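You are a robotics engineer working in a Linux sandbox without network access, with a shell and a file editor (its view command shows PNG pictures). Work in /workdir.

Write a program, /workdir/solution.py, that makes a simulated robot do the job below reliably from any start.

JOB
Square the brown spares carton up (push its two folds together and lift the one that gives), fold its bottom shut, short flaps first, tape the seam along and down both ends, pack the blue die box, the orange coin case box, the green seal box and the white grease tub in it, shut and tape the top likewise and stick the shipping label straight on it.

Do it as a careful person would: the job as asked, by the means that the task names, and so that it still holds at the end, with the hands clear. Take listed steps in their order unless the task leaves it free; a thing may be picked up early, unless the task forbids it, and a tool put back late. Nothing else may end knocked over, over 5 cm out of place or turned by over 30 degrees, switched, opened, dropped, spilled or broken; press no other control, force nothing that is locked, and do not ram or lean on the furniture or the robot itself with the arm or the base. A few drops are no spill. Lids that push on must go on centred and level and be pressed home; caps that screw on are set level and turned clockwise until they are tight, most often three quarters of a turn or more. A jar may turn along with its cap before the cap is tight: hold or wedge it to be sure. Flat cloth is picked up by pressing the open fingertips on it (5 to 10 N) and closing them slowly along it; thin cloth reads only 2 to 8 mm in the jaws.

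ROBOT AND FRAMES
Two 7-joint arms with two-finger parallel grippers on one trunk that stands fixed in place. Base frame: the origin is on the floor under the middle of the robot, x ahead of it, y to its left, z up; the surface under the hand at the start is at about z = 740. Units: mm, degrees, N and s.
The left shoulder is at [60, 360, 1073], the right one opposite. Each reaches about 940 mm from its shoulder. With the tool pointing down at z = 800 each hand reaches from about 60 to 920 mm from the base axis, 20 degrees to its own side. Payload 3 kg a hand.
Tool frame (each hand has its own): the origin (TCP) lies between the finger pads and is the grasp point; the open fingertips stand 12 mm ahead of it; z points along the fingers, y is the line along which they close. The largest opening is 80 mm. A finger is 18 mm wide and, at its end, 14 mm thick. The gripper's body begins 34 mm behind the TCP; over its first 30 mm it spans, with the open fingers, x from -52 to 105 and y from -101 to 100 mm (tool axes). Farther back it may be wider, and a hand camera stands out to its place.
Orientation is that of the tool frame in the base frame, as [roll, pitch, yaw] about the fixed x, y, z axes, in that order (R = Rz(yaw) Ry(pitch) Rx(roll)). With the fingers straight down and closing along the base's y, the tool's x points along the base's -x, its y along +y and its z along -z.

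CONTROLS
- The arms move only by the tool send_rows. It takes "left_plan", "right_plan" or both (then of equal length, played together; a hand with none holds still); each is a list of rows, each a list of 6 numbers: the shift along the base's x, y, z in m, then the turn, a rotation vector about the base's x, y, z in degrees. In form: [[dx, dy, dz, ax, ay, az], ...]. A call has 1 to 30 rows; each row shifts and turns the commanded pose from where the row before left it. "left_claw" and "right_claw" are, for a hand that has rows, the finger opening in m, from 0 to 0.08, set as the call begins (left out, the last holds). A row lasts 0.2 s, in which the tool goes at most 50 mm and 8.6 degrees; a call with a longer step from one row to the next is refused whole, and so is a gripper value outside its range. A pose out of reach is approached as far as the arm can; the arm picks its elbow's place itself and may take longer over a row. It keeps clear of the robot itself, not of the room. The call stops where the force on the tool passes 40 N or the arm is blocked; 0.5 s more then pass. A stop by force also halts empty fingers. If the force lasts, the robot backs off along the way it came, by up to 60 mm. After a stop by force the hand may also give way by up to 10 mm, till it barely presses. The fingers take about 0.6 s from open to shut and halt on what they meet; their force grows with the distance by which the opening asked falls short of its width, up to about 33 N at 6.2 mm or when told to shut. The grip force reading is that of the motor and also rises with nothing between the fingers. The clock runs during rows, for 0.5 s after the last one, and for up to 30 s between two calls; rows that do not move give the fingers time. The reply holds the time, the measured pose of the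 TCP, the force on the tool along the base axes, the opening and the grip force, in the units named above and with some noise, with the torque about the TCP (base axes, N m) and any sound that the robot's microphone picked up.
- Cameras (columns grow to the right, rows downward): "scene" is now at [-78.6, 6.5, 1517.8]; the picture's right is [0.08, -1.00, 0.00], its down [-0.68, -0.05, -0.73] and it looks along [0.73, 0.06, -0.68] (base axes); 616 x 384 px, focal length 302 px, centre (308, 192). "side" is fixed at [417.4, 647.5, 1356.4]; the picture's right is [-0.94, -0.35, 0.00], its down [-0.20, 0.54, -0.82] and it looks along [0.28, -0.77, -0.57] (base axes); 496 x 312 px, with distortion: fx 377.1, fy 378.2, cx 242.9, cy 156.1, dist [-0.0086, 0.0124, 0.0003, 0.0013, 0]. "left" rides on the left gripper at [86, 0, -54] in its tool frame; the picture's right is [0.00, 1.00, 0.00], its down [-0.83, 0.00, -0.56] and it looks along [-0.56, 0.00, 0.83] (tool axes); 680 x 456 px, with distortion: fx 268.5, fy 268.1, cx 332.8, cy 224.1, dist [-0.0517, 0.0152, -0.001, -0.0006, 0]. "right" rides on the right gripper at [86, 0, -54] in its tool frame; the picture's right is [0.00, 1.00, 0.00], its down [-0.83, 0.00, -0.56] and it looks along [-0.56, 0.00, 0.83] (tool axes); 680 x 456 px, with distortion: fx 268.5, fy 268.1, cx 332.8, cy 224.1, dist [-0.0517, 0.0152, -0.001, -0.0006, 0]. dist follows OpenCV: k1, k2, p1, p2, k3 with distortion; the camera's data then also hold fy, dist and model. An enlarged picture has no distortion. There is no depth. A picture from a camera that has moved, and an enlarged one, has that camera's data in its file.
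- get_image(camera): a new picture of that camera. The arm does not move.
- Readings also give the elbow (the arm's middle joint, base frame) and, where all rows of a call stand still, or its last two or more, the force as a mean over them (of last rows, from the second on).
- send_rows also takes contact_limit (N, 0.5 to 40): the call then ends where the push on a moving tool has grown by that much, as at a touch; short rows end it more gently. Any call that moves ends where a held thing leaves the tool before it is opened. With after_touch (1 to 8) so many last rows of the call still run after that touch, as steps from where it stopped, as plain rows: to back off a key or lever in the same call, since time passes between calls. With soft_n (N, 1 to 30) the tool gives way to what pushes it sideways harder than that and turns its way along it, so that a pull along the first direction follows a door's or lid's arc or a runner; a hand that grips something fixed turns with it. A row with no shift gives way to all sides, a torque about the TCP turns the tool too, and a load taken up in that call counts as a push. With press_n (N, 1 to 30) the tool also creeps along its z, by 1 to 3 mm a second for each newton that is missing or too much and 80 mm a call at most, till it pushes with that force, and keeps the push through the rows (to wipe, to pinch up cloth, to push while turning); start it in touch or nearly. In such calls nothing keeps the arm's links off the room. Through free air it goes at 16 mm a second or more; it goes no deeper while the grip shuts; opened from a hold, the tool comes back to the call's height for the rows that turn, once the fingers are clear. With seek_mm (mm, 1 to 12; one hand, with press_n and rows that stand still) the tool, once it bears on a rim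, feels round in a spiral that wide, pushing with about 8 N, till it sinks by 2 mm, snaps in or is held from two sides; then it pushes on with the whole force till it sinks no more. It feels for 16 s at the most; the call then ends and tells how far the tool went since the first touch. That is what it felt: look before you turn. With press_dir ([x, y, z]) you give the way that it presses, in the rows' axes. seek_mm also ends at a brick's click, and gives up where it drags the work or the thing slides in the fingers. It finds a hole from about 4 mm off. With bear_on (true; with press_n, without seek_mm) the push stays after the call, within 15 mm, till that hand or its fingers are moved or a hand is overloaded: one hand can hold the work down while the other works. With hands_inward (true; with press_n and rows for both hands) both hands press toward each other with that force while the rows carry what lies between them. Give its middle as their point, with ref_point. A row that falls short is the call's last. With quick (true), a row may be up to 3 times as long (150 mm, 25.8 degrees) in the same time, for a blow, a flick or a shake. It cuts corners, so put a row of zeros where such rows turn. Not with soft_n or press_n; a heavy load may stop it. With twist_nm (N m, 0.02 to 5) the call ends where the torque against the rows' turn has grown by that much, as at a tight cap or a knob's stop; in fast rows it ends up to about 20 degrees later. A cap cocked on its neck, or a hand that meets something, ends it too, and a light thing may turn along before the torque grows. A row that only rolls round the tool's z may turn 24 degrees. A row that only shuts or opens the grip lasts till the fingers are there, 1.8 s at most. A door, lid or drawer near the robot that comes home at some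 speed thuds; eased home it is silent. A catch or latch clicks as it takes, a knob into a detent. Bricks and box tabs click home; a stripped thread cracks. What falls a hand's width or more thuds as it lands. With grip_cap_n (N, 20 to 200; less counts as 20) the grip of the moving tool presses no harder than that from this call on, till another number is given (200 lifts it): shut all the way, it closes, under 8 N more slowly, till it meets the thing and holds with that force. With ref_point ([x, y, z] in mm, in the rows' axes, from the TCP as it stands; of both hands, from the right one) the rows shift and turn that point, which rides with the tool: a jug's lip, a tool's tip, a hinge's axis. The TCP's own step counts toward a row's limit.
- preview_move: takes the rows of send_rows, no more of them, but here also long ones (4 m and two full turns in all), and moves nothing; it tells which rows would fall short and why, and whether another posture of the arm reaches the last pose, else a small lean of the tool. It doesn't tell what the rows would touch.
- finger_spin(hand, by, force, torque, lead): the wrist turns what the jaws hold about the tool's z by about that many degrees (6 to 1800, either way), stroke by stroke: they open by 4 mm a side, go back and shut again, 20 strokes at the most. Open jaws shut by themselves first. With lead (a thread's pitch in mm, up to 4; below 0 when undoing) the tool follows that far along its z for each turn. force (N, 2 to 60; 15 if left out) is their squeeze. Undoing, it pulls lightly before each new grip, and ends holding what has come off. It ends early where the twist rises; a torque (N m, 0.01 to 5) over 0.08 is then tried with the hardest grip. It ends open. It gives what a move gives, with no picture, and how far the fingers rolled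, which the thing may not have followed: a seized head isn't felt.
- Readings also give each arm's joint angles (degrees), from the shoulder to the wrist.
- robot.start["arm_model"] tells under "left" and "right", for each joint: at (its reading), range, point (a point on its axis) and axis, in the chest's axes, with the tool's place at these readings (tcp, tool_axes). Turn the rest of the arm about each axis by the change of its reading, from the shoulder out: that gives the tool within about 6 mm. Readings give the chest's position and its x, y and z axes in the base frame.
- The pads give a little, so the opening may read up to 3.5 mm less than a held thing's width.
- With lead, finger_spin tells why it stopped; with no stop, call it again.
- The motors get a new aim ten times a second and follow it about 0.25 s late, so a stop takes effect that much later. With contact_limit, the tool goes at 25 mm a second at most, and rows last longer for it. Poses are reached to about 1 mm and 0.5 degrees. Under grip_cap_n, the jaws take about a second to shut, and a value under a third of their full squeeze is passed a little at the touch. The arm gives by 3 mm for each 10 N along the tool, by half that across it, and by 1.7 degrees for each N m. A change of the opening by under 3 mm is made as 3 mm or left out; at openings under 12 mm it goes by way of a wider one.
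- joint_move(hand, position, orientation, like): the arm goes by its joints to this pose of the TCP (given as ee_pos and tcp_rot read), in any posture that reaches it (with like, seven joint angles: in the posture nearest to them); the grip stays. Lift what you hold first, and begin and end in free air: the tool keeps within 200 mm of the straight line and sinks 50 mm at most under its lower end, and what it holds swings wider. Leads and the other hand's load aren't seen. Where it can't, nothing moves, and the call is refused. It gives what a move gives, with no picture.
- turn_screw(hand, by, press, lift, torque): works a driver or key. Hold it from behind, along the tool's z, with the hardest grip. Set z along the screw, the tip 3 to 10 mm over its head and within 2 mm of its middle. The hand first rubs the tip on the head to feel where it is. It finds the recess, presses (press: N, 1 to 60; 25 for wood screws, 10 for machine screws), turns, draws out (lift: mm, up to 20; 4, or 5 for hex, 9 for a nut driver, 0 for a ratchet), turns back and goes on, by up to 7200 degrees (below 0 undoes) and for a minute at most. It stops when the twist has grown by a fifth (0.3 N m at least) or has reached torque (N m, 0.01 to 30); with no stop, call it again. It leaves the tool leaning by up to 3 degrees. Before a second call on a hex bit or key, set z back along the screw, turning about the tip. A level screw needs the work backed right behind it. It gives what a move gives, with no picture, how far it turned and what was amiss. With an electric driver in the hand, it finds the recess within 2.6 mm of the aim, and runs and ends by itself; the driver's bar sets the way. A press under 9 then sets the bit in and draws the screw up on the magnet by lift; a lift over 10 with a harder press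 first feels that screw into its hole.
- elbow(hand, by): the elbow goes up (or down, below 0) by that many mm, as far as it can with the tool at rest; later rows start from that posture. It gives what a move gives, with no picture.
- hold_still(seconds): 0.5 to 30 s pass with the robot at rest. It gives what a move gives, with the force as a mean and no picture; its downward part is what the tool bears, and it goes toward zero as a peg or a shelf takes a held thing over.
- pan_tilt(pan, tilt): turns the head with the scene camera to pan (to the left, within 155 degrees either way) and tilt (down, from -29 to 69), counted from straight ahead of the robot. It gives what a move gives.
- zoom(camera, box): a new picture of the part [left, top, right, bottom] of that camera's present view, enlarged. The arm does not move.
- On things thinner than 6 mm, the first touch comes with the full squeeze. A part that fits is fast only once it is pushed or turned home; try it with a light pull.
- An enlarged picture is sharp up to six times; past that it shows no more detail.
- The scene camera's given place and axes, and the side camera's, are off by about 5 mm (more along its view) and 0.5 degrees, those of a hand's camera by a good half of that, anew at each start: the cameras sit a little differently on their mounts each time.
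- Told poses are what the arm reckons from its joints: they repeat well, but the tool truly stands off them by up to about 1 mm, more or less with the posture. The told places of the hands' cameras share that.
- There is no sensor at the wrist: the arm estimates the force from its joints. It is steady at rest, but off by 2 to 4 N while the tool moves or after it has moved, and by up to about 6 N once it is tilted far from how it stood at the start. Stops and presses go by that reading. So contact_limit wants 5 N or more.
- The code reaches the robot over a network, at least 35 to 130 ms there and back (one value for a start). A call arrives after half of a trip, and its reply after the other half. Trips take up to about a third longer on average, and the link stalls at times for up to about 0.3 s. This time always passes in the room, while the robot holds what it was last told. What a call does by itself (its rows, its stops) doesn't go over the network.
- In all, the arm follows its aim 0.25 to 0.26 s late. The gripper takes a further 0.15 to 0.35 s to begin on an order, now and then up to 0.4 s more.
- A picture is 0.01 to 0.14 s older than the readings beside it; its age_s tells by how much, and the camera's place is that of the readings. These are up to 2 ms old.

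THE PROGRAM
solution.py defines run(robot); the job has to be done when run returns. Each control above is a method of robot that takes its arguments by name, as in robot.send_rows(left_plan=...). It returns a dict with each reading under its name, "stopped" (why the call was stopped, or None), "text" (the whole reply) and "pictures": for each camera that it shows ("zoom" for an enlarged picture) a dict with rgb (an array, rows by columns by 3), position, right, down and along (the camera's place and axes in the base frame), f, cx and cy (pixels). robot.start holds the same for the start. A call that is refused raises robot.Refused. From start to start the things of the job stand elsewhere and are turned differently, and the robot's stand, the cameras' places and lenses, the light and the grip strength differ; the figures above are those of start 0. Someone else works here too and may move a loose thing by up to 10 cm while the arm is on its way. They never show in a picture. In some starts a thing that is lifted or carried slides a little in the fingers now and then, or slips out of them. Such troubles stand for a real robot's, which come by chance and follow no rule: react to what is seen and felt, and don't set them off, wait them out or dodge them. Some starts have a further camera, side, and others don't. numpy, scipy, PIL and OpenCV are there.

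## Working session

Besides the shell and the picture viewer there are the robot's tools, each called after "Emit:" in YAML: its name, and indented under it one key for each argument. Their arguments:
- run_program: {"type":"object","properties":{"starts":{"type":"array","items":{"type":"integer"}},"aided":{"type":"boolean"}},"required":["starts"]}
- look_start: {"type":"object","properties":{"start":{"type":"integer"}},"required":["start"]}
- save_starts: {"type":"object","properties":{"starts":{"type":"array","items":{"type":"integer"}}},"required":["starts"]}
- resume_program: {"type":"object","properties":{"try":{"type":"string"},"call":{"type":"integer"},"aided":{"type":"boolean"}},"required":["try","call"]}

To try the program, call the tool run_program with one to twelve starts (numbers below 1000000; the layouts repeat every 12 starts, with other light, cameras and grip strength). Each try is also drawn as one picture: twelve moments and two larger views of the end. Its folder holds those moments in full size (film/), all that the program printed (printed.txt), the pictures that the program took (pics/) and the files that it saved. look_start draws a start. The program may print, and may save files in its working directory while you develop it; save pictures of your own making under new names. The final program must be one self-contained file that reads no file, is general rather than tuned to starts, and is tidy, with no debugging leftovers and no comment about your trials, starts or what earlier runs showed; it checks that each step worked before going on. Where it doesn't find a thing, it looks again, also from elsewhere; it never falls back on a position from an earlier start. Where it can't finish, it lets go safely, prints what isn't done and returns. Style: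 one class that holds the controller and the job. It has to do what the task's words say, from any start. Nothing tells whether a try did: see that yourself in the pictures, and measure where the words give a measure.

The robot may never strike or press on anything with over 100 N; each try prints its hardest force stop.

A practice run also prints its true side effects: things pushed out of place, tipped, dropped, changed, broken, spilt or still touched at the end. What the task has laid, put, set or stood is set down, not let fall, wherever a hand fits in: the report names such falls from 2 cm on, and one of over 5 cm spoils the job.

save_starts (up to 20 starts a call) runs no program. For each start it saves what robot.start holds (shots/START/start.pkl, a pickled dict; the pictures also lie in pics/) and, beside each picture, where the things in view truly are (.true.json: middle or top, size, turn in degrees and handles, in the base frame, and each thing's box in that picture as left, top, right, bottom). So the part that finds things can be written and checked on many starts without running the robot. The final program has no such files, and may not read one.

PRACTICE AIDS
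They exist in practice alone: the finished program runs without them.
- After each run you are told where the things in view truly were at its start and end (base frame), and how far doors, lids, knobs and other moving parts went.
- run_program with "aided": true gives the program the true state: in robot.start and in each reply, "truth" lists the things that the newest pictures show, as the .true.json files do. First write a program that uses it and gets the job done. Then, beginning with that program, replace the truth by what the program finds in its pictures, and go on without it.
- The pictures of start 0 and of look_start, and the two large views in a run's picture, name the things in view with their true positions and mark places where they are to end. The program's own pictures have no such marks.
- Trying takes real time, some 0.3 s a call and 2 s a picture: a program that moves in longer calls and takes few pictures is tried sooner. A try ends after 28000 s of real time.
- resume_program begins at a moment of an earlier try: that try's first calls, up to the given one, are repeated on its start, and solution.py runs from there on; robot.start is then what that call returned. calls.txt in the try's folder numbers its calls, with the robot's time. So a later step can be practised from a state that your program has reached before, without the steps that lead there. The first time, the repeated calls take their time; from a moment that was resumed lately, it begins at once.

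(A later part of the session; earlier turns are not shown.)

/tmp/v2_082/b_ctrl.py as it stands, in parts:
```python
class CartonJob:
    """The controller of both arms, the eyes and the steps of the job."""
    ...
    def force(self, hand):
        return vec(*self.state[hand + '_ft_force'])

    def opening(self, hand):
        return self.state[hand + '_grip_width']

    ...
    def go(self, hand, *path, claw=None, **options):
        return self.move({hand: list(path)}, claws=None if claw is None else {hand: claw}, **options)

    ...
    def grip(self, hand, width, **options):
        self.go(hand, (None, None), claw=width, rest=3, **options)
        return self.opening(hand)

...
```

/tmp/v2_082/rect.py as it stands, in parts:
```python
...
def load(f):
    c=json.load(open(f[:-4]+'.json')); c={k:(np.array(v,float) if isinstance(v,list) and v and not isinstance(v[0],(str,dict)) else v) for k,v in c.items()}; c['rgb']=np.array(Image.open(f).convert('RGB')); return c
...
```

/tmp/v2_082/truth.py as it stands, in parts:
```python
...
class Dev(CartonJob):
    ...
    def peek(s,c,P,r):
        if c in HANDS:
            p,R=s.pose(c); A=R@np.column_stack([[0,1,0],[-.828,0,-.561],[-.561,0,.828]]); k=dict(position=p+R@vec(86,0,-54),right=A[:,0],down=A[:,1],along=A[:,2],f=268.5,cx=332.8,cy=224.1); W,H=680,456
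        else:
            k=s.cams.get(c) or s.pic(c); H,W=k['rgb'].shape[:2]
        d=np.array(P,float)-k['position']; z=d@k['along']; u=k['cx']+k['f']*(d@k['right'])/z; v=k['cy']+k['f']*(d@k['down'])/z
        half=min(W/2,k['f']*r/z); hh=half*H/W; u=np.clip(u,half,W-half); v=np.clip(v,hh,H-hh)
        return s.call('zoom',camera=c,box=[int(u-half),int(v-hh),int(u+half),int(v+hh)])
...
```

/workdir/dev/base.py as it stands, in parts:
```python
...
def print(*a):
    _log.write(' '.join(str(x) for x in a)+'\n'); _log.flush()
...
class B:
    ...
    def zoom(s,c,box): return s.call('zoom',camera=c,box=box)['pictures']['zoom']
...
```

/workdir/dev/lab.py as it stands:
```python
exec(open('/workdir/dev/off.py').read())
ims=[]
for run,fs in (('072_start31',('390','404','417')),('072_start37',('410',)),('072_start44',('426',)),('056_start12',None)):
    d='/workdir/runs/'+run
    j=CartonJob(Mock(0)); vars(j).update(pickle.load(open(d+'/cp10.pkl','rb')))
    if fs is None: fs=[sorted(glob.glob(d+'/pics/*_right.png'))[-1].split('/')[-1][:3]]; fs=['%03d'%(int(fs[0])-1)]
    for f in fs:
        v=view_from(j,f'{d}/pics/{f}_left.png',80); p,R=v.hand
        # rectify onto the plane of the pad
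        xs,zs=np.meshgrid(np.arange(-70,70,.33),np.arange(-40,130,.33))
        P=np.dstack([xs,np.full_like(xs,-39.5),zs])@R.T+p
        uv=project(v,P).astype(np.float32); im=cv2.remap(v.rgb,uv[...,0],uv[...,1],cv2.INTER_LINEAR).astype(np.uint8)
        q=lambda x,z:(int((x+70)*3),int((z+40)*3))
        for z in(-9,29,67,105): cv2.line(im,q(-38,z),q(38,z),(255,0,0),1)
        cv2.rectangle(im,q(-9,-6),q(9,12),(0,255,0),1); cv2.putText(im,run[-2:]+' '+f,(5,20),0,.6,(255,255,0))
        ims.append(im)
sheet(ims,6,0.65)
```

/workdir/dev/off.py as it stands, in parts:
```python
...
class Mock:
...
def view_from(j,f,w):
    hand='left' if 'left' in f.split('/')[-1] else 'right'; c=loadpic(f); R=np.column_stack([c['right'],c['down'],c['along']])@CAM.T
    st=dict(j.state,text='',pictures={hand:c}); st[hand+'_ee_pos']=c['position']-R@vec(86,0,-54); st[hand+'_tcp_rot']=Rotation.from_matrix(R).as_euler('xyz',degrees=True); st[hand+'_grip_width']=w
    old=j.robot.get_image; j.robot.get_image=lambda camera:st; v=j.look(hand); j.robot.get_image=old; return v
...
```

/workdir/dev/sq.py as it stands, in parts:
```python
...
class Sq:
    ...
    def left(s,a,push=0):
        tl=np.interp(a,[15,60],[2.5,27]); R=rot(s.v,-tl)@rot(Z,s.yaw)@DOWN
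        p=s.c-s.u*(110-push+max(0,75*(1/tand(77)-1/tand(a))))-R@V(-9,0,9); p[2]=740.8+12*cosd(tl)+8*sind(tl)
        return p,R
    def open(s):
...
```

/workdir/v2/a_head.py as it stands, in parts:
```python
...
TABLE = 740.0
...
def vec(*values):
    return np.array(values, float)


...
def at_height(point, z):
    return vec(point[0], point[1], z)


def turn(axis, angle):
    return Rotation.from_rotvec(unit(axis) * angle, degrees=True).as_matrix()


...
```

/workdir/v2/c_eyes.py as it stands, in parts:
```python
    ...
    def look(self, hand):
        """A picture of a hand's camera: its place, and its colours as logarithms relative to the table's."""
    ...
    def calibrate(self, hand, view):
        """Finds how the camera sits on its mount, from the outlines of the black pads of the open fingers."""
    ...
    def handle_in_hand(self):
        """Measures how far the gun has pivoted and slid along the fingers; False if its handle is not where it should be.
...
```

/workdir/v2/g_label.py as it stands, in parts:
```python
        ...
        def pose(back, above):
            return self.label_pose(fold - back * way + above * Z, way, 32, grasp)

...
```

```bash
cd /workdir; grep -l -i "label" runs/*/log.txt | wc -l; grep -h "press_label" runs/*/log.txt | head -20; grep -n -i "label" v2/x*.py dev/lab.py | head -20; grep -h "label on" runs/*/log.txt | sed 's/.*), \([0-9]*, \[.*\)/\1/' | sort | uniq -c
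```

```text
98
#396 880s press_label l[612 -68 926] w36 
#427 933s press_label l[ 668 -167  923] w36 
#349 783s press_label l[ 663 -173  921] w36 
#410 915s press_label l[ 665 -172  921] w36 
#363 845s press_label l[ 693  170 1033] w80 
#365 855s press_label r[ 634 -166  926] w36 
#356 821s press_label l[ 650  169 1033] w80 
#358 831s press_label r[ 581 -164  928] w36 
#369 859s press_label l[ 639  168 1033] w80 
#371 870s press_label r[ 588 -172  927] w36 
#344 790s press_label l[ 653  164 1032] w80 
#346 801s press_label r[ 595 -171  926] w36 
#367 824s press_label l[ 641  166 1033] w80 
#369 834s press_label r[ 590 -176  927] w36 
#342 800s press_label l[ 639  168 1032] w80 
#344 810s press_label r[ 590 -177  927] w36 
#349 790s press_label l[ 671  270 1034] w80 
#351 800s press_label r[605 -64 926] w36 
#387 880s press_label l[ 644  169 1033] w80 
#389 890s press_label r[ 579 -168  927] w36 
v2/x11.py:19:        j.look(c); t=j.T['shipping label']; p,R=j.pose('left'); say('   label',t['t'],j.n,R.T@(vec(*t['centre'])-p),t['yaw'],t['tilt'],t['foot_top_z'])
v2/x11.py:20:    rep(); say(j.regrip_label(j.look('left'))); rep()
v2/x11.py:21:    j.lay_label(top,0); rep()
v2/x11.py:22:    f=j.label_on_carton(j.watch(top + 40), top); j.press_label(*f); j.home(*HANDS)
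v2/x14.py:4:        fold,way=j.label; skew=max(0.0, bearing(fold - SHOULDERS['left']) + 30 - bearing(way))
v2/x14.py:5:        j.draw_label=lambda top:(skew+12,29,0)
v2/x14.py:6:        real=j.label_in_hand; k=[0]
v2/x14.py:10:        j.label_in_hand=wrong
v2/x14.py:11:        j.stick_label(); j.home(*HANDS)
v2/x15.py:4:        t=j.T['shipping label']; way=heading(wrap(t['yaw']+90,180)); fold=vec(*t['centre'])-19*way
v2/x15.py:8:        def pose(back, above): return j.label_pose(fold - back * way + above * Z, way, 32, grasp)
v2/x15.py:16:            place = at_height(j.mid + LABEL_ASIDE * j.across - LABEL_FOLD * j.along, top)
v2/x15.py:18:            j.go('left', j.label_pose(place + 29 * j.along + 100 * Z, j.along, 35, g), step=25)
v2/x15.py:20:            j.label_in_hand(g)
v2/x6.py:2:    j=Dev(robot); j.home('left','right'); j.pic(); t=j.T['shipping label']; a=heading(t['yaw']+90); end=vec(*t['centre'])-57*a; side=np.cross(Z,a)
v2/x6.py:6:        j.peek('right',j.pose('left')[0]+a*45,110); t=j.T['shipping label']; d=vec(*t['centre'])-j.pose('left')[0]; say('    label ahead %.0f side %.0f up %.0f'%(d@a,d@side,d[2]),t['size'],t['yaw'],t['tilt'],t['foot_top_z'],t['t']==j.n)
v2/x7.py:1:def label(j,top):
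v2/x7.py:2:    j.pic(); t=j.T['shipping label']; a=heading(t['yaw']+90); fold=vec(*t['centre'])-19*a; L=j.label_pose
v2/x7.py:5:        j.peek('scene',j.pose('left')[0]+a*45 if P is None else P,130); t=j.T['shipping label']; d=vec(*t['centre'])-j.mid; say('    label u %.0f v %.0f'%(d@j.along,d@j.across),t['yaw']+90-j.yaw,t['tilt'],t['foot_top_z'],t['t']==j.n)
v2/x7.py:19:    j.push_aside(); j.home('left'); j.true_standing(-14); label(j,top)
      1   label on: u -1 v 38 angle 1.5 (array([-0.1,  0. ,  1.4]), 2.200000000000003, 0, [845.0, 846.0])
     34 0, [845.0, 845.0])
      7 0, [845.0, 846.0])
      1 0, [845.0, 847.0])
      1 1, [845.0, 845.0])
      2 1, [845.0, 846.0])
      1 1, [845.0, 847.0])
      1 11, [845.0, 859.0])
      1 2, [845.0, 847.0])
      1 2, [845.0, 849.0])
      2 == 10 stick the label on @315 720s
      1 == 10 stick the label on @316 717s
      1 == 10 stick the label on @316 718s
      1 == 10 stick the label on @316 726s
      1 == 10 stick the label on @317 721s
      1 == 10 stick the label on @317 737s
      1 == 10 stick the label on @319 727s
      1 == 10 stick the label on @319 754s
      1 == 10 stick the label on @324 721s
      1 == 10 stick the label on @328 757s
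      1 == 10 stick the label on @330 760s
      1 == 10 stick the label on @331 758s
      1 == 10 stick the label on @333 745s
      1 == 10 stick the label on @333 748s
      1 == 10 stick the label on @333 752s
      1 == 10 stick the label on @336 769s
      1 == 10 stick the label on @336 778s
      1 == 10 stick the label on @336 786s
      1 == 10 stick the label on @338 781s
      1 == 10 stick the label on @339 768s
      1 == 10 stick the label on @339 769s
      1 == 10 stick the label on @339 783s
      1 == 10 stick the label on @342 761s
      1 == 10 stick the label on @343 777s
      1 == 10 stick the label on @344 788s
      1 == 10 stick the label on @344 796s
      1 == 10 stick the label on @350 794s
      1 == 10 stick the label on @352 808s
      1 == 10 stick the label on @354 815s
      1 == 10 stick the label on @355 789s
      1 == 10 stick the label on @360 795s
      1 == 10 stick the label on @361 869s
      1 == 10 stick the label on @362 818s
      1 == 10 stick the label on @362 842s
      1 == 10 stick the label on @364 828s
      1 == 10 stick the label on @365 824s
      1 == 10 stick the label on @376 877s
      1 == 10 stick the label on @379 830s
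      1 == 10 stick the label on @382 851s
      1 == 10 stick the label on @382 895s
      1 == 10 stick the label on @384 851s
      1 == 10 stick the label on @386 864s
      1 == 10 stick the label on @388 922s
      1 == 10 stick the label on @402 872s
      1 == 10 stick the label on @404 844s
      1 == 10 stick the label on @411 980s
      1 == 10 stick the label on @416 1002s
      1 == 10 stick the label on @419 886s
      1 == 10 stick the label on @474 1012s
      1 == 10 stick the label on @486 1154s
      1 == 10 stick the label on @497 1146s
```

```bash
cd /workdir/v2; cat mk; cat > x17.py <<'E'
def run(robot):
    j=Dev(robot)
    def rep(what):
        j.look('left'); t=j.T.get('white grease tub'); p,R=j.pose('left')
        say(what,p,'w',j.opening('left'),'F',j.force('left'),t and (t['t']==j.n,R.T@(vec(*t['centre'])-p),t['centre'],t['tilt'],t['foot_top_z']))
    j.peek('left',j.pose('left')[0]+j.pose('left')[1]@vec(0,25,0),35)
    rep('start'); say(j.pose('left')[1])
    p=j.aim['left'][0]
    j.go('left',(at_height(p,TABLE+45),None,25),(at_height(p,TABLE+21),None,3),rest=2); rep('down')
    j.grip('left',80); rep('80')
    j.go('left',(at_height(p,TABLE+60),None,10),rest=2); rep('up')
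    j.go('left',(at_height(p,TABLE+21),None,3),rest=2)
    j.grip('left',0); rep('shut')
    j.grip('left',70); rep('open')
    j.go('left',(at_height(p,TABLE+60),None,10),rest=2); rep('up')
    j.go('left',(at_height(p,TABLE+21),None,3),(at_height(p,TABLE+15),None,1.5),rest=2); rep('deeper')
    j.go('left',(at_height(p,TABLE+60),None,10),rest=2); rep('up')
E
./mk x17.py
```

```text
#!/bin/sh
cd /workdir/v2; cat a_*.py b_*.py $(ls c_*.py 2>/dev/null) d_*.py $(ls e_*.py f_*.py g_*.py 2>/dev/null) truth.py "$@" > ../solution.py; python3 -m pyflakes ../solution.py 2>/dev/null; python3 -c "import ast;ast.parse(open('../solution.py').read())"
```

Emit:
resume_program:
  try: "088_start75"
  call: 66
  aided: true

```text
start 75: the program ran to its end; ended at 130 s after 19 calls; force stops 0; side effects: sp grease is still touched; picture: runs/089_start75/film.png
truly, at the start (base frame, mm): brown spares carton middle [774.0, -256.0, 742.0], turned -112.0 degrees; blue die box middle [672.0, 71.0, 760.0], turned 82.0 degrees; brown spares carton inside top [732.0, -240.0, 818.0], turned -112.0 degrees; orange coin case box middle [763.0, 204.0, 757.0], turned -12.0 degrees; green seal box middle [591.0, 237.0, 752.0], turned 98.0 degrees; white grease tub middle [649.0, -78.0, 759.0], turned 80.0 degrees; shipping label middle [856.0, -19.0, 815.0], turned -70.0 degrees; brown spares carton back bottom flap middle [636.0, -363.0, 751.0], turned to 0.0 degrees (shut 90.0, open 0.0); brown spares carton right bottom flap middle [627.0, -397.0, 744.0], turned to -0.0 degrees (shut 90.0, open 0.0); brown spares carton front bottom flap middle [691.0, -223.0, 742.0], turned to 0.0 degrees (shut 90.0, open 0.0); brown spares carton left bottom flap middle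 [708.0, -192.0, 748.0], turned to 0.0 degrees (shut 90.0, open 0.0); brown spares carton back wall middle [719.0, -395.0, 751.0], turned to 178.0 degrees (shut 90.0, open 0.0)
truly, at the end (base frame, mm): blue die box middle [612.0, 398.0, 760.0], turned -14.0 degrees; brown spares carton inside top [732.0, -240.0, 818.0], turned -112.0 degrees; orange coin case box middle [637.0, 320.0, 757.0], turned 75.0 degrees; green seal box middle [636.0, 560.0, 752.0], turned 76.0 degrees; white grease tub middle [648.0, 479.0, 798.0], turned -26.0 degrees; shipping label middle [856.0, -19.0, 815.0], turned -70.0 degrees; brown spares carton back bottom flap middle [636.0, -363.0, 751.0], turned to 0.0 degrees (shut 90.0, open 0.0); brown spares carton back wall middle [719.0, -395.0, 751.0], turned to 178.0 degrees (shut 90.0, open 0.0); brown spares carton back top flap middle [801.0, -428.0, 751.0], turned to 0.0 degrees (shut 90.0, open 0.0); brown spares carton front bottom flap middle [691.0, -223.0, 742.0], turned to 0.0 degrees (shut 90.0, open 0.0); brown spares carton left bottom flap middle [708.0, -192.0, 748.0], turned to 0.0 degrees (shut 90.0, open 0.0); brown spares carton left wall middle [787.0, -223.0, 748.0], turned to 2.0 degrees (shut 90.0, open 0.0); brown spares carton front top flap middle [856.0, -289.0, 742.0], turned to 0.0 degrees (shut 90.0, open 0.0); brown spares carton left top flap middle [866.0, -255.0, 748.0], turned to 0.0 degrees (shut 90.0, open 0.0); red tape gun middle [856.0, -593.0, 769.0], turned -1.0 degrees
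truly, parts that move: brown spares carton back bottom flap turns from 90 (shut) to 0 (open) degrees: 0 at the start, 0 to 0 on the way, 0 at the end; brown spares carton right bottom flap turns from 90 (shut) to 0 (open) degrees: -0 at the start, -0 to -0 on the way, -0 at the end; brown spares carton front bottom flap turns from 90 (shut) to 0 (open) degrees: 0 at the start, 0 to 0 on the way, 0 at the end; brown spares carton left bottom flap turns from 90 (shut) to 0 (open) degrees: 0 at the start, 0 to 0 on the way, 0 at the end; brown spares carton back wall turns from 90 (shut) to 0 (open) degrees: 178 at the start, 178 to 178 on the way, 178 at the end; brown spares carton back top flap turns from 90 (shut) to 0 (open) degrees: 0 at the start, 0 to 0 on the way, 0 at the end; brown spares carton left wall turns from 90 (shut) to 0 (open) degrees: 2 at the start, 2 to 2 on the way, 2 at the end; brown spares carton front top flap turns from 90 (shut) to 0 (open) degrees: 0 at the start, 0 to 0 on the way, 0 at the end
```

```bash
cd /workdir/runs/089_start75; cat log.txt; ls pics/*.png; rm -f /tmp/m.png; python3 - <<'E'
from PIL import Image
import numpy as np,glob
fs=sorted(glob.glob('pics/*zoom.png'))[:1]+sorted(glob.glob('pics/*left.png'))[-3:]
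ims=[np.array(Image.open(f).convert('RGB').resize((680,456))) for f in fs]
Image.fromarray(np.vstack([np.hstack(ims[:2]),np.hstack(ims[2:])])).save('/tmp/m.png')
E
```

```text
start [635.8 481.  889.5] w 59.8 F [ 1.1 -0.3 -3.4] (True, array([-2. ,  7.2,  2.5]), [643.0, 479.0, 887.0], 2, [867.0, 908.0])
[[ 0.  1.  0.]
 [ 1. -0. -0.]
 [-0.  0. -1.]]
#3 110s run l[636 481 762] w60 
down [636.5 480.9 761.6] w 59.8 F [ 1.3 -0.9 -0.4] (True, array([-1.9,  7.5,  1.6]), [644.0, 479.0, 760.0], 2, [740.0, 780.0])
#5 112s run l[636 481 762] w80 
80 [636.5 480.9 761.5] w 79.9 F [ 1.2 -0.8 -0.2] (True, array([-1.9, 17.5,  1.6]), [654.0, 479.0, 760.0], 2, [740.0, 780.0])
#7 114s run l[636 480 800] w80 
up [635.8 480.5 799.9] w 79.9 F [ 1.8 -0.3 -1.4] (True, array([-2.5, 18.2,  2. ]), [654.0, 478.0, 798.0], 1, [778.0, 818.0])
#9 118s run l[636 481 761] w80 
#10 120s run l[636 481 762] w45 
shut [635.9 480.6 761.5] w 45.2 F [ 1.5 -0.3 -0.8] (True, array([-1.6,  1.1,  2.5]), [637.0, 479.0, 759.0], 1, [740.0, 779.0])
#12 122s run l[636 481 762] w70 
open [635.9 480.8 761.5] w 70.0 F [ 1.3  0.2 -0.8] (True, array([-1.8, 13.1,  1.5]), [649.0, 479.0, 760.0], 2, [740.0, 780.0])
#14 123s run l[636 481 800] w70 
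up [635.8 480.8 799.7] w 70.0 F [ 0.3 -0.7 -1.4] (True, array([-1.8, 13.2,  2.7]), [649.0, 479.0, 797.0], 2, [778.0, 817.0])
#16 128s run l[638 481 761] e[2.  0.  5.6] F[ 0 -2  9] w70 
deeper [637.8 481.  760.6] w 70.0 F [-0.3 -1.7  9. ] (True, array([-2. , 12.2,  0.8]), [650.0, 479.0, 760.0], 4, [739.0, 782.0])
#18 130s run l[635 481 800] w70 
up [635.4 480.9 799.9] w 70.0 F [-0.5  0.5 -1.6] (True, array([-1.9, 12.6,  1.9]), [648.0, 479.0, 798.0], 1, [778.0, 817.0])
pics/083_left.png
pics/084_zoom.png
pics/085_left.png
pics/088_left.png
pics/090_left.png
pics/092_left.png
pics/096_left.png
pics/098_left.png
pics/100_left.png
pics/103_left.png
pics/105_left.png
```

View /tmp/m.png

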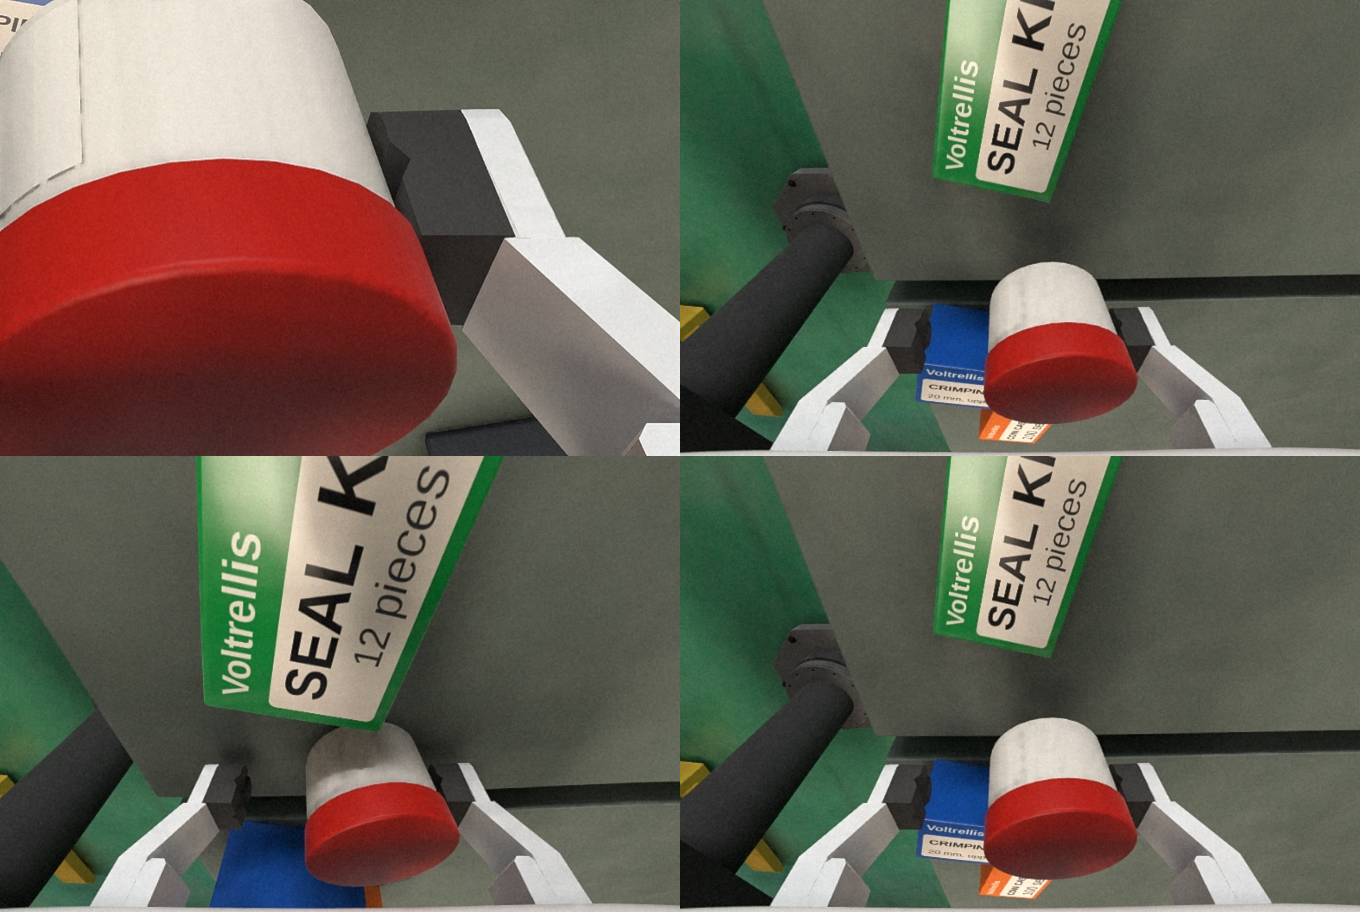

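```bash
cd /workdir/v2; cat > x17.py <<'E'
def run(robot):
    j=Dev(robot)
    def rep(what):
        j.look('left'); t=j.T.get('white grease tub'); p,R=j.pose('left')
        say(what,p,'w',j.opening('left'),'F',j.force('left'),t and (t['t']==j.n,R.T@(vec(*t['centre'])-p),t['centre'],t['tilt'],t['foot_top_z'],t['yaw']))
    p,R=j.aim['left']; p=p+vec(20,0,0)
    j.go('left',(at_height(p,TABLE+45),None,25),(at_height(p,TABLE+22),None,3),claw=80,rest=2); rep('down')
    j.go('left',(at_height(p,TABLE+12),None,1.5),rest=2); rep('deeper')
    j.go('left',(at_height(p,TABLE+12)+15*R[:,1],None,2),rest=2); rep('drag')
    j.go('left',(at_height(p,TABLE+12)+15*R[:,1],turn(Z,30)@R),spin=4,rest=2); rep('twist')
    j.go('left',(at_height(p,TABLE+12)+15*R[:,1],R),spin=4,rest=2); rep('twist back')
    j.go('left',(at_height(p,TABLE+12)+15*R[:,1]+12*R[:,0],R,2),rest=2); rep('sideways')
    j.go('left',(at_height(p,TABLE+12)+15*R[:,1],R,2),rest=2); rep('back')
    j.go('left',(at_height(p,TABLE+50)+15*R[:,1],None,10),rest=2); rep('up')
E
./mk x17.py
```

```text
(no output)
```

Emit:
resume_program:
  try: "088_start75"
  call: 66
  aided: true

```text
start 75: the program ran to its end; ended at 127 s after 16 calls; force stops 0; side effects: none; picture: runs/090_start75/film.png
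truly, at the start (base frame, mm): brown spares carton middle [774.0, -256.0, 742.0], turned -112.0 degrees; blue die box middle [672.0, 71.0, 760.0], turned 82.0 degrees; brown spares carton inside top [732.0, -240.0, 818.0], turned -112.0 degrees; orange coin case box middle [763.0, 204.0, 757.0], turned -12.0 degrees; green seal box middle [591.0, 237.0, 752.0], turned 98.0 degrees; white grease tub middle [649.0, -78.0, 759.0], turned 80.0 degrees; shipping label middle [856.0, -19.0, 815.0], turned -70.0 degrees; brown spares carton back bottom flap middle [636.0, -363.0, 751.0], turned to 0.0 degrees (shut 90.0, open 0.0); brown spares carton right bottom flap middle [627.0, -397.0, 744.0], turned to -0.0 degrees (shut 90.0, open 0.0); brown spares carton front bottom flap middle [691.0, -223.0, 742.0], turned to 0.0 degrees (shut 90.0, open 0.0); brown spares carton left bottom flap middle [708.0, -192.0, 748.0], turned to 0.0 degrees (shut 90.0, open 0.0); brown spares carton back wall middle [719.0, -395.0, 751.0], turned to 178.0 degrees (shut 90.0, open 0.0)
truly, at the end (base frame, mm): blue die box middle [612.0, 398.0, 760.0], turned -14.0 degrees; brown spares carton inside top [732.0, -240.0, 818.0], turned -112.0 degrees; orange coin case box middle [637.0, 320.0, 757.0], turned 75.0 degrees; green seal box middle [636.0, 560.0, 752.0], turned 76.0 degrees; white grease tub middle [677.0, 479.0, 759.0], turned -26.0 degrees; shipping label middle [856.0, -19.0, 815.0], turned -70.0 degrees; brown spares carton back bottom flap middle [636.0, -363.0, 751.0], turned to 0.0 degrees (shut 90.0, open 0.0); brown spares carton back wall middle [719.0, -395.0, 751.0], turned to 178.0 degrees (shut 90.0, open 0.0); brown spares carton back top flap middle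 [801.0, -428.0, 751.0], turned to 0.0 degrees (shut 90.0, open 0.0); brown spares carton front bottom flap middle [691.0, -223.0, 742.0], turned to 0.0 degrees (shut 90.0, open 0.0); brown spares carton left bottom flap middle [708.0, -192.0, 748.0], turned to 0.0 degrees (shut 90.0, open 0.0); brown spares carton left wall middle [787.0, -223.0, 748.0], turned to 2.0 degrees (shut 90.0, open 0.0); brown spares carton front top flap middle [856.0, -289.0, 742.0], turned to 0.0 degrees (shut 90.0, open 0.0); brown spares carton left top flap middle [866.0, -255.0, 748.0], turned to 0.0 degrees (shut 90.0, open 0.0); red tape gun middle [856.0, -593.0, 769.0], turned -1.0 degrees
truly, parts that move: brown spares carton back bottom flap turns from 90 (shut) to 0 (open) degrees: 0 at the start, 0 to 0 on the way, 0 at the end; brown spares carton right bottom flap turns from 90 (shut) to 0 (open) degrees: -0 at the start, -0 to -0 on the way, -0 at the end; brown spares carton front bottom flap turns from 90 (shut) to 0 (open) degrees: 0 at the start, 0 to 0 on the way, 0 at the end; brown spares carton left bottom flap turns from 90 (shut) to 0 (open) degrees: 0 at the start, 0 to 0 on the way, 0 at the end; brown spares carton back wall turns from 90 (shut) to 0 (open) degrees: 178 at the start, 178 to 178 on the way, 178 at the end; brown spares carton back top flap turns from 90 (shut) to 0 (open) degrees: 0 at the start, 0 to 0 on the way, 0 at the end; brown spares carton left wall turns from 90 (shut) to 0 (open) degrees: 2 at the start, 2 to 2 on the way, 2 at the end; brown spares carton front top flap turns from 90 (shut) to 0 (open) degrees: 0 at the start, 0 to 0 on the way, 0 at the end
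```

```bash
cd /workdir/runs/090_start75; grep -v '^#' log.txt
```

```text
down [655.8 481.1 762.7] w 79.9 F [0.6 0.2 0. ] (True, array([-2.1, 18.2,  1.8]), [674.0, 479.0, 761.0], 2, [741.0, 781.0], -26.0)
deeper [659.3 481.1 760. ] w 79.9 F [ 1.8  0.7 13.3] (True, array([-2.1, 16.7, -1.6]), [676.0, 479.0, 762.0], 8, [738.0, 785.0], -26.0)
drag [671.3 480.9 752.6] w 79.9 F [ 0.1  0.2 -1.4] (True, array([-1.9,  5.7, -6.4]), [677.0, 479.0, 759.0], 0, [740.0, 778.0], -26.0)
twist [671.1 481.3 753. ] w 79.9 F [ 1.1 -1.  -1.1] (True, array([-5.,  4., -6.]), [677.0, 479.0, 759.0], 0, [740.0, 778.0], -26.0)
twist back [671.2 481.4 753.2] w 79.9 F [ 0.4 -0.1 -0.7] (True, array([-2.4,  5.8, -5.8]), [677.0, 479.0, 759.0], 0, [740.0, 778.0], -26.0)
sideways [671.2 493.  753.4] w 79.9 F [ 0.8 -0.6 -0.2] (True, array([-14. ,   5.8,  -5.6]), [677.0, 479.0, 759.0], 0, [740.0, 778.0], -26.0)
back [671.3 481.2 753.1] w 79.9 F [-0.1 -0.8 -1.6] (True, array([-2.2,  5.7, -5.9]), [677.0, 479.0, 759.0], 0, [740.0, 778.0], -26.0)
up [670.8 481.  791.4] w 79.9 F [-0.4  0.2 -1.7] (True, array([-2. ,  6.1, 32.4]), [677.0, 479.0, 759.0], 0, [740.0, 778.0], -26.0)
```

```bash
cd /workdir/runs; for f in */log.txt; do n=$(grep -c "listen far end" $f); if [ "$n" -gt 2 ]; then echo "## $f"; grep -E "^== (5|9)|listen|cover" $f | cut -c1-60 | tr '\n' ';' | sed 's/  */ /g; s/listen //g'; echo; fi; done | tail -30; ls 088_start70/pics/*right.png | sed 's/.*\///' | tr '\n' ' '
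```

```text
## 055_start0/log.txt
== 5 tape the bottom @120 240s; far end 2 True; far half 3 True; near half 5 True; near end 1 True; cover 0.90;== 9 tape the top @276 597s; far end 2 True; far half 3 True; near half 5 True; near end 2 True; cover 0.77; far end 1 True; far half 3 True; near half 5 True; near end 2 True; cover 0.80;
## 055_start1/log.txt
== 5 tape the bottom @141 304s; far end 2 True; far half 3 True; near half 5 True; near end 1 True; cover 0.80;== 9 tape the top @299 669s; far end 1 True; far half 3 True; near half 5 True; near end 2 True; cover 0.72; far end 2 True; far half 3 True; near half 5 True; near end 2 True; cover 0.73; far end 1 True; far half 3 True; near half 5 True; near end 2 True; cover 0.73;
## 055_start11/log.txt
== 5 tape the bottom @136 269s; far end 1 True; far half 3 True; near half 5 True; near end 0 False; near end 0 False; near end 0 False; far end 0 True; far half 3 True; near half 5 True; near end 1 True; cover 0.75; far end 1 True; far half 3 True; near half 5 True; near end 0 True; cover 0.76;
## 055_start2/log.txt
== 5 tape the bottom @123 251s; far end 1 True; far half 3 True; near half 5 True; near end 1 True; cover 0.86;== 9 tape the top @296 631s; far end 1 True; far half 3 True; near half 5 True; near end 2 True; cover 0.78; far end 1 True; far half 3 True; near half 5 True; near end 2 True; cover 0.80;
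## 055_start3/log.txt
== 5 tape the bottom @123 260s; far end 1 True; far half 3 True; near half 5 True; near end 1 True; cover 0.78; far end 2 True; far half 3 True; near half 6 True; near end 1 True; cover 0.76; far end 1 True; far half 3 True; near half 5 True; near end 1 True; cover 0.74;
## 055_start4/log.txt
== 5 tape the bottom @146 313s; far end 1 True; far half 3 True; near half 5 True; near end 0 False; near end 0 False; near end 0 False; far end 2 True; far half 3 True; near half 5 True; near end 0 False; near end 0 False; near end 0 False; far end 2 True; far half 3 True; near half 5 True; near end 0 False; near end 0 False; near end 0 False;
## 055_start5/log.txt
== 5 tape the bottom @124 267s; far end 2 True; far half 3 True; near half 5 True; near end 1 True; cover 0.87;== 9 tape the top @281 627s; far end 2 True; far half 3 True; near half 5 True; near end 2 True; cover 0.74; far end 2 True; far half 3 True; near half 5 True; near end 2 True; cover 0.77; far end 2 True; far half 3 True; near half 5 True; near end 2 True; cover 0.76;
## 055_start6/log.txt
== 5 tape the bottom @156 305s; far end 2 True; far half 3 True; near half 5 True; near end 1 True; cover 0.83;== 9 tape the top @312 663s; far end 1 True; far half 3 True; near half 5 True; near end 2 True; cover 0.75; far end 1 True; far half 3 True; near half 5 True; near end 3 True; cover 0.77; far end 2 True; far half 3 True; near half 5 True; near end 2 True; cover 0.76;
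## 055_start8/log.txt
== 5 tape the bottom @139 293s; far end 2 True; far half 3 True; near half 5 True; near end 1 True; cover 0.87;== 9 tape the top @298 659s; far end 2 True; far half 3 True; near half 5 True; near end 3 True; cover 0.77; far end 1 True; far half 3 True; near half 5 True; near end 2 True; cover 0.76; far end 1 True; far half 3 True; near half 5 True; near end 2 True; cover 0.76;
## 055_start9/log.txt
== 5 tape the bottom @126 260s; far end 2 True; far half 3 True; near half 5 True; near end 1 True; cover 0.84;== 9 tape the top @282 618s; far end 1 True; far half 3 True; near half 5 True; near end 2 True; cover 0.77; far end 1 True; far half 3 True; near half 5 True; near end 2 True; cover 0.80;
## 056_start16/log.txt
== 5 tape the bottom @141 306s; far end 1 True; far half 3 True; near half 5 True; near end 1 True; cover False [[100.0, 80.0], [100.0, 100.0]]; far end 1 True; far half 3 True; near half 5 True; near end 1 True; cover False [[100.0, 80.0], [100.0, 100.0]]; far end 2 True; far half 3 True; near half 5 True; near end 0 True; cover False [[100.0, 80.0], [100.0, 100.0]];
## 083_start45/log.txt
== 5 tape the bottom @117 251s; far end 2 True; far half 3 True; near half 5 True; near end 1 True; cover True [[100.0, 100.0], [100.0, 100.0]];== 9 tape the top @269 608s; far end 1 True; far half 3 True; near half 5 True; near end 2 True; cover False [[100.0, 85.0], [100.0, 100.0]]; far end 2 True; far half 3 True; near half 5 True; near end 2 True; cover False [[97.0, 85.0], [100.0, 100.0]]; far end 2 True; far half 3 True; near half 5 True; near end 2 True; cover False [[97.0, 85.0], [100.0, 100.0]]; far end 2 True; far half 3 True; near half 5 True; near end 2 True; cover True [[99.0, 100.0], [100.0, 100.0]];
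## 083_start46/log.txt
== 5 tape the bottom @152 358s; far end 1 True; far half 3 True; near half 5 True; near end 1 True; cover False [[98.0, 40.0], [100.0, 100.0]]; far end 0 True; far half 3 True; near half 5 True; near end 1 True; cover True [[98.0, 100.0], [100.0, 100.0]];== 9 tape the top @364 877s; far end 0 False; far end 1 True; far half 3 True; near half 5 True; near end 2 True; cover True [[97.0, 100.0], [100.0, 100.0]];
## 083_start55/log.txt
== 5 tape the bottom @119 259s; far end 0 False; far end 0 False; far end 1 True; far half 3 True; near half 5 True; near end 0 False; near end 0 False; near end 0 False; far end 0 True; far half 3 True; near half 5 True; near end 0 False; near end 0 False; near end 0 False; far end 0 True; far half 3 True; near half 5 True; near end 0 False; near end 0 False; near end 0 False; far end 1 True; far half 3 True; near half 5 True; near end 0 False; near end 0 False; near end 1 True; cover True [[100.0, 100.0], [100.0, 100.0]];== 9 tape the top @426 1002s; far end 0 False; far end 0 False; far end 1 True; far half 3 True; near half 5 True; near end 0 False; near end 0 False; near end 1 True; cover True [[100.0, 100.0], [100.0, 100.0]];
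## 086_start55/log.txt
== 5 tape the bottom @119 259s; far end 2 True; far half 3 True; near half 5 True; near end 1 True; cover False [[100.0, 100.0, 47.0, 92.0], [100.0, 100.0, 10; far end 2 True; far half 3 True; near half 5 True; near end 1 True; cover False [[100.0, 100.0, 44.0, 92.0], [100.0, 100.0, 10; far end 2 True; far half 3 True; near half 5 True; near end 1 True; cover False [[100.0, 100.0, 44.0, 83.0], [100.0, 100.0, 10; far end 1 True; far half 3 True; near half 5 True; near end 1 True; cover False [[100.0, 100.0, 44.0, 83.0], [100.0, 100.0, 10;
000_right.png 003_right.png 004_right.png 005_right.png 078_right.png 085_right.png 090_right.png 104_right.png 124_right.png 130_right.png 146_right.png 155_right.png 166_right.png 175_right.png 187_right.png 191_right.png 201_right.png 226_right.png 232_right.png 237_right.png 241_right.png 243_right.png 254_right.png 263_right.png 340_right.png 349_right.png 360_right.png 364_right.png 374_right.png 379_right.png 385_right.png 387_right.png 391_right.png 399_right.png 405_right.png 407_right.png 411_right.png 420_right.png 425_right.png 432_right.png 434_right.png 438_right.png 446_right.png 450_right.png 460_right.png 489_right.png 496_right.png 498_right.png 502_right.png 509_right.png 515_right.png 517_right.png 521_right.png 531_right.png 562_right.png 569_right.png 571_right.png 575_right.png 585_right.png 616_right.png 622_right.png 624_right.png 628_right.png 638_right.png 670_right.png 676_right.png 678_right.png 682_right.png 691_right.png 722_right.png 729_right.png 
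```

```bash
cd /workdir/runs/088_start70; rm -f /tmp/m.png; python3 - <<'E'
from PIL import Image, ImageDraw
import numpy as np,glob,json
ims=[]
for n in (191,201,374,379,399,420,425,446,450):
    im=Image.open(f'pics/{n}_right.png').convert('RGB').resize((453,304)); c=json.load(open(f'pics/{n}_right.json'))
    ImageDraw.Draw(im).text((5,5),f"{n} {np.round(c['position'])}",fill=(255,255,0)); ims.append(np.array(im))
Image.fromarray(np.vstack([np.hstack(ims[i:i+3]) for i in (0,3,6)])).save('/tmp/m.png')
E
```

```text
(no output)
```

View /tmp/m.png

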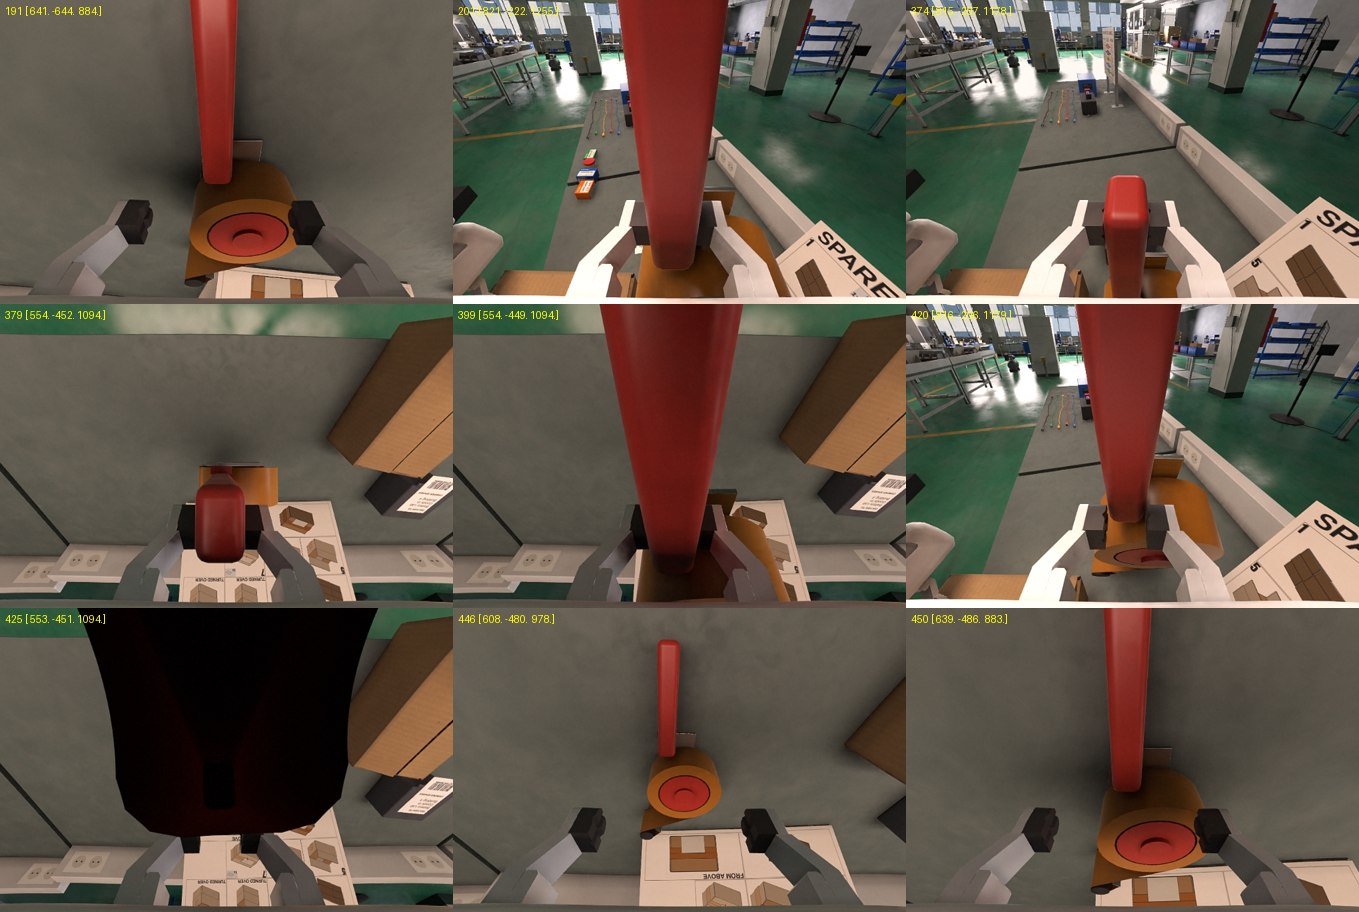

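```bash
cd /workdir; cat > /tmp/hh.py <<'E'
exec(open('/workdir/dev/off.py').read())
j=CartonJob(Mock(0))
import os
out=[]
for d in sorted(glob.glob('/workdir/runs/08[3-8]_*')):
    fs=sorted(glob.glob(d+'/pics/*_right.json'))
    sel=[]
    for f in fs:
        c=json.load(open(f))
        if abs(c['along'][2]+0.56)<0.03 and c['along'][1]>0.7 and c['position'][2]>1150 and c['position'][0]>700: sel.append(f[:-5]+'.png')
    if not sel: continue
    j.mount['right']=np.zeros(3); j.table_tone['right']=vec(0,-.14,4.45)
    f0=sorted(glob.glob(d+'/pics/003_right.png'))
    if f0: j.calibrate('right',view_from(j,f0[0],80))
    for f in sel:
        prev=[g for g in fs if g<f[:-4]][-1]; view_from(j,prev[:-5]+'.png',80)
        v=view_from(j,f,21); j.look=lambda h:v; j.gun_shift=np.zeros(3); ok=j.handle_in_hand(); del j.look
        out.append((f,ok,j.gun_droop,j.gun_shift[2],dict(rgb=v.rgb[:,233:433].astype(np.uint8),tone=j.table_tone['right'].copy(),mount=j.mount['right'].copy())))
pickle.dump(out,open('/tmp/hh.pkl','wb')); print(len(out))
E
time python3 /tmp/hh.py; cat > /tmp/h2.py <<'E'
import pickle,numpy as np,cv2
from PIL import Image
o=pickle.load(open('/tmp/hh.pkl','rb'))
o.sort(key=lambda t:t[2])
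print([(round(t[2]),round(t[3])) for t in o if abs(t[3])>3 or t[2]>8 or not t[1]])
ims=[]
for f,ok,dr,z,d in o[::3][:-6]+o[-18:]:
    im=d['rgb'][250:,40:160].copy(); cv2.putText(im,f'{dr:.0f} {z:.0f}',(2,14),0,.5,(255,255,0),1); ims.append(im)
ims+=[ims[0]*0]*(-len(ims)%13)
Image.fromarray(np.vstack([np.hstack(ims[i:i+13]) for i in range(0,len(ims),13)])).save('/tmp/m.png')
E
rm -f /tmp/m.png; python3 /tmp/h2.py
```

```text
85
[(0, 3), (1, 4), (3, -8), (7, 9), (7, 8), (13, 2), (15, 0), (18, 2), (18, 2), (18, 2), (18, 2), (18, 2), (18, 2), (18, 2), (18, 2), (18, 2), (18, 2), (18, 2), (18, 2)]
real	0m15.528s
user	0m15.340s
sys	0m0.806s
```

View /tmp/m.png

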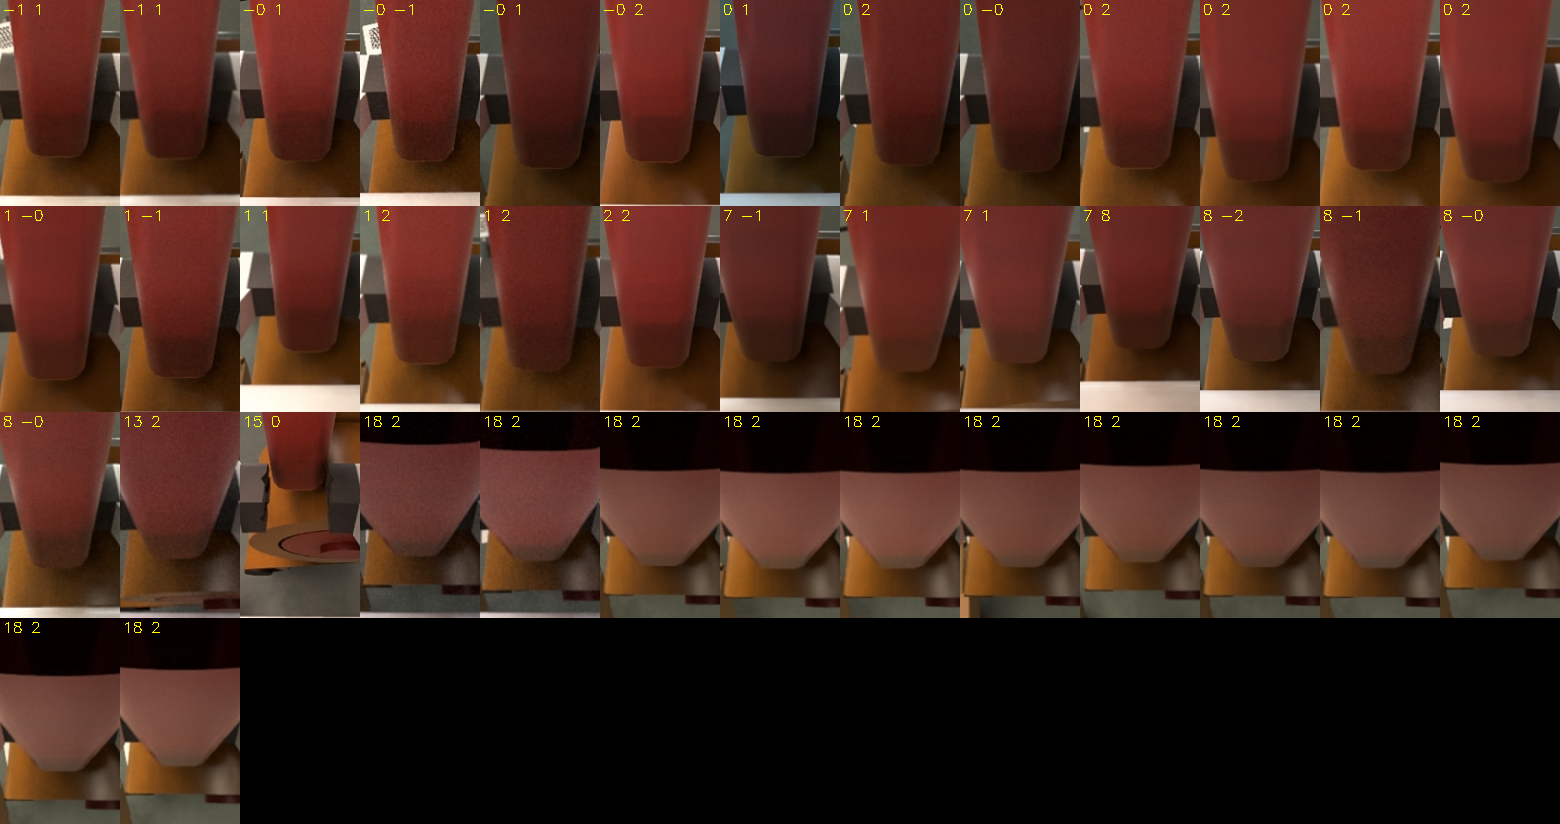

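```bash
cd /workdir; cat > /tmp/h3.py <<'E'
import pickle,numpy as np,cv2
o=pickle.load(open('/tmp/hh.pkl','rb'))
res=[]
for f,ok,dr,z,d in o:
    L=np.log(cv2.GaussianBlur(d['rgb'].astype(np.float32),(0,0),.7)+6); red=L[...,0]-L[...,1]-d['tone'][0]; blue=L[...,2]-L[...,1]-d['tone'][1]
    b=np.median(blue[:,88:112],axis=1); r=np.median(red[:,88:112],axis=1)
    base=np.median(b[300:340]); n=(b[370:]<base-0.2).sum()
    res.append((n,round(float(base-b[370:].min()),2),370+int(np.argmax(b[370:]<base-0.2)),round(float(np.percentile(r[10:200],15)),2),round(dr),f[14:25],f[-13:-10]))
for r in sorted(res)[:14]: print(r)
print('...'); print(sorted(r[1] for r in res)[:15]); print(sorted((r[3],r[4],r[5]) for r in res if r[4]<17)[:12])
E
python3 /tmp/h3.py
```

```text
(np.int64(4), 0.43, 399, 0.85, 15, '088_start70', '420')
(np.int64(28), 0.8, 398, 0.38, 18, '086_start55', '380')
(np.int64(28), 0.84, 398, 0.29, 18, '086_start55', '241')
(np.int64(29), 0.77, 406, 0.3, 18, '086_start55', '166')
(np.int64(29), 0.79, 403, 0.31, 18, '086_start55', '311')
(np.int64(30), 0.65, 392, 0.18, 18, '083_start46', '199')
(np.int64(30), 0.72, 398, 0.33, 18, '083_start55', '493')
(np.int64(30), 0.72, 403, 0.31, 18, '083_start55', '163')
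(np.int64(30), 0.77, 405, 0.28, 18, '083_start55', '224')
(np.int64(30), 0.79, 405, 0.29, 18, '083_start55', '275')
(np.int64(30), 0.83, 404, 0.21, 18, '083_start55', '326')
(np.int64(31), 0.22, 418, -0.1, 3, '088_start70', '374')
(np.int64(31), 0.64, 397, 0.24, 18, '083_start46', '265')
(np.int64(31), 0.73, 403, 0.29, 18, '084_start55', '164')
...
[0.22, 0.43, 0.64, 0.65, 0.65, 0.65, 0.65, 0.66, 0.66, 0.67, 0.67, 0.67, 0.68, 0.68, 0.69]
[(-0.1, 3, '088_start70'), (0.43, 13, '083_start46'), (0.8, 0, '087_start67'), (0.82, 0, '087_start67'), (0.84, 7, '087_start60'), (0.84, 7, '087_start62'), (0.84, 8, '087_start62'), (0.85, 15, '088_start70'), (0.86, 7, '087_start61'), (0.87, 7, '087_start61'), (0.87, 8, '088_start73'), (0.88, 0, '083_start54')]
```

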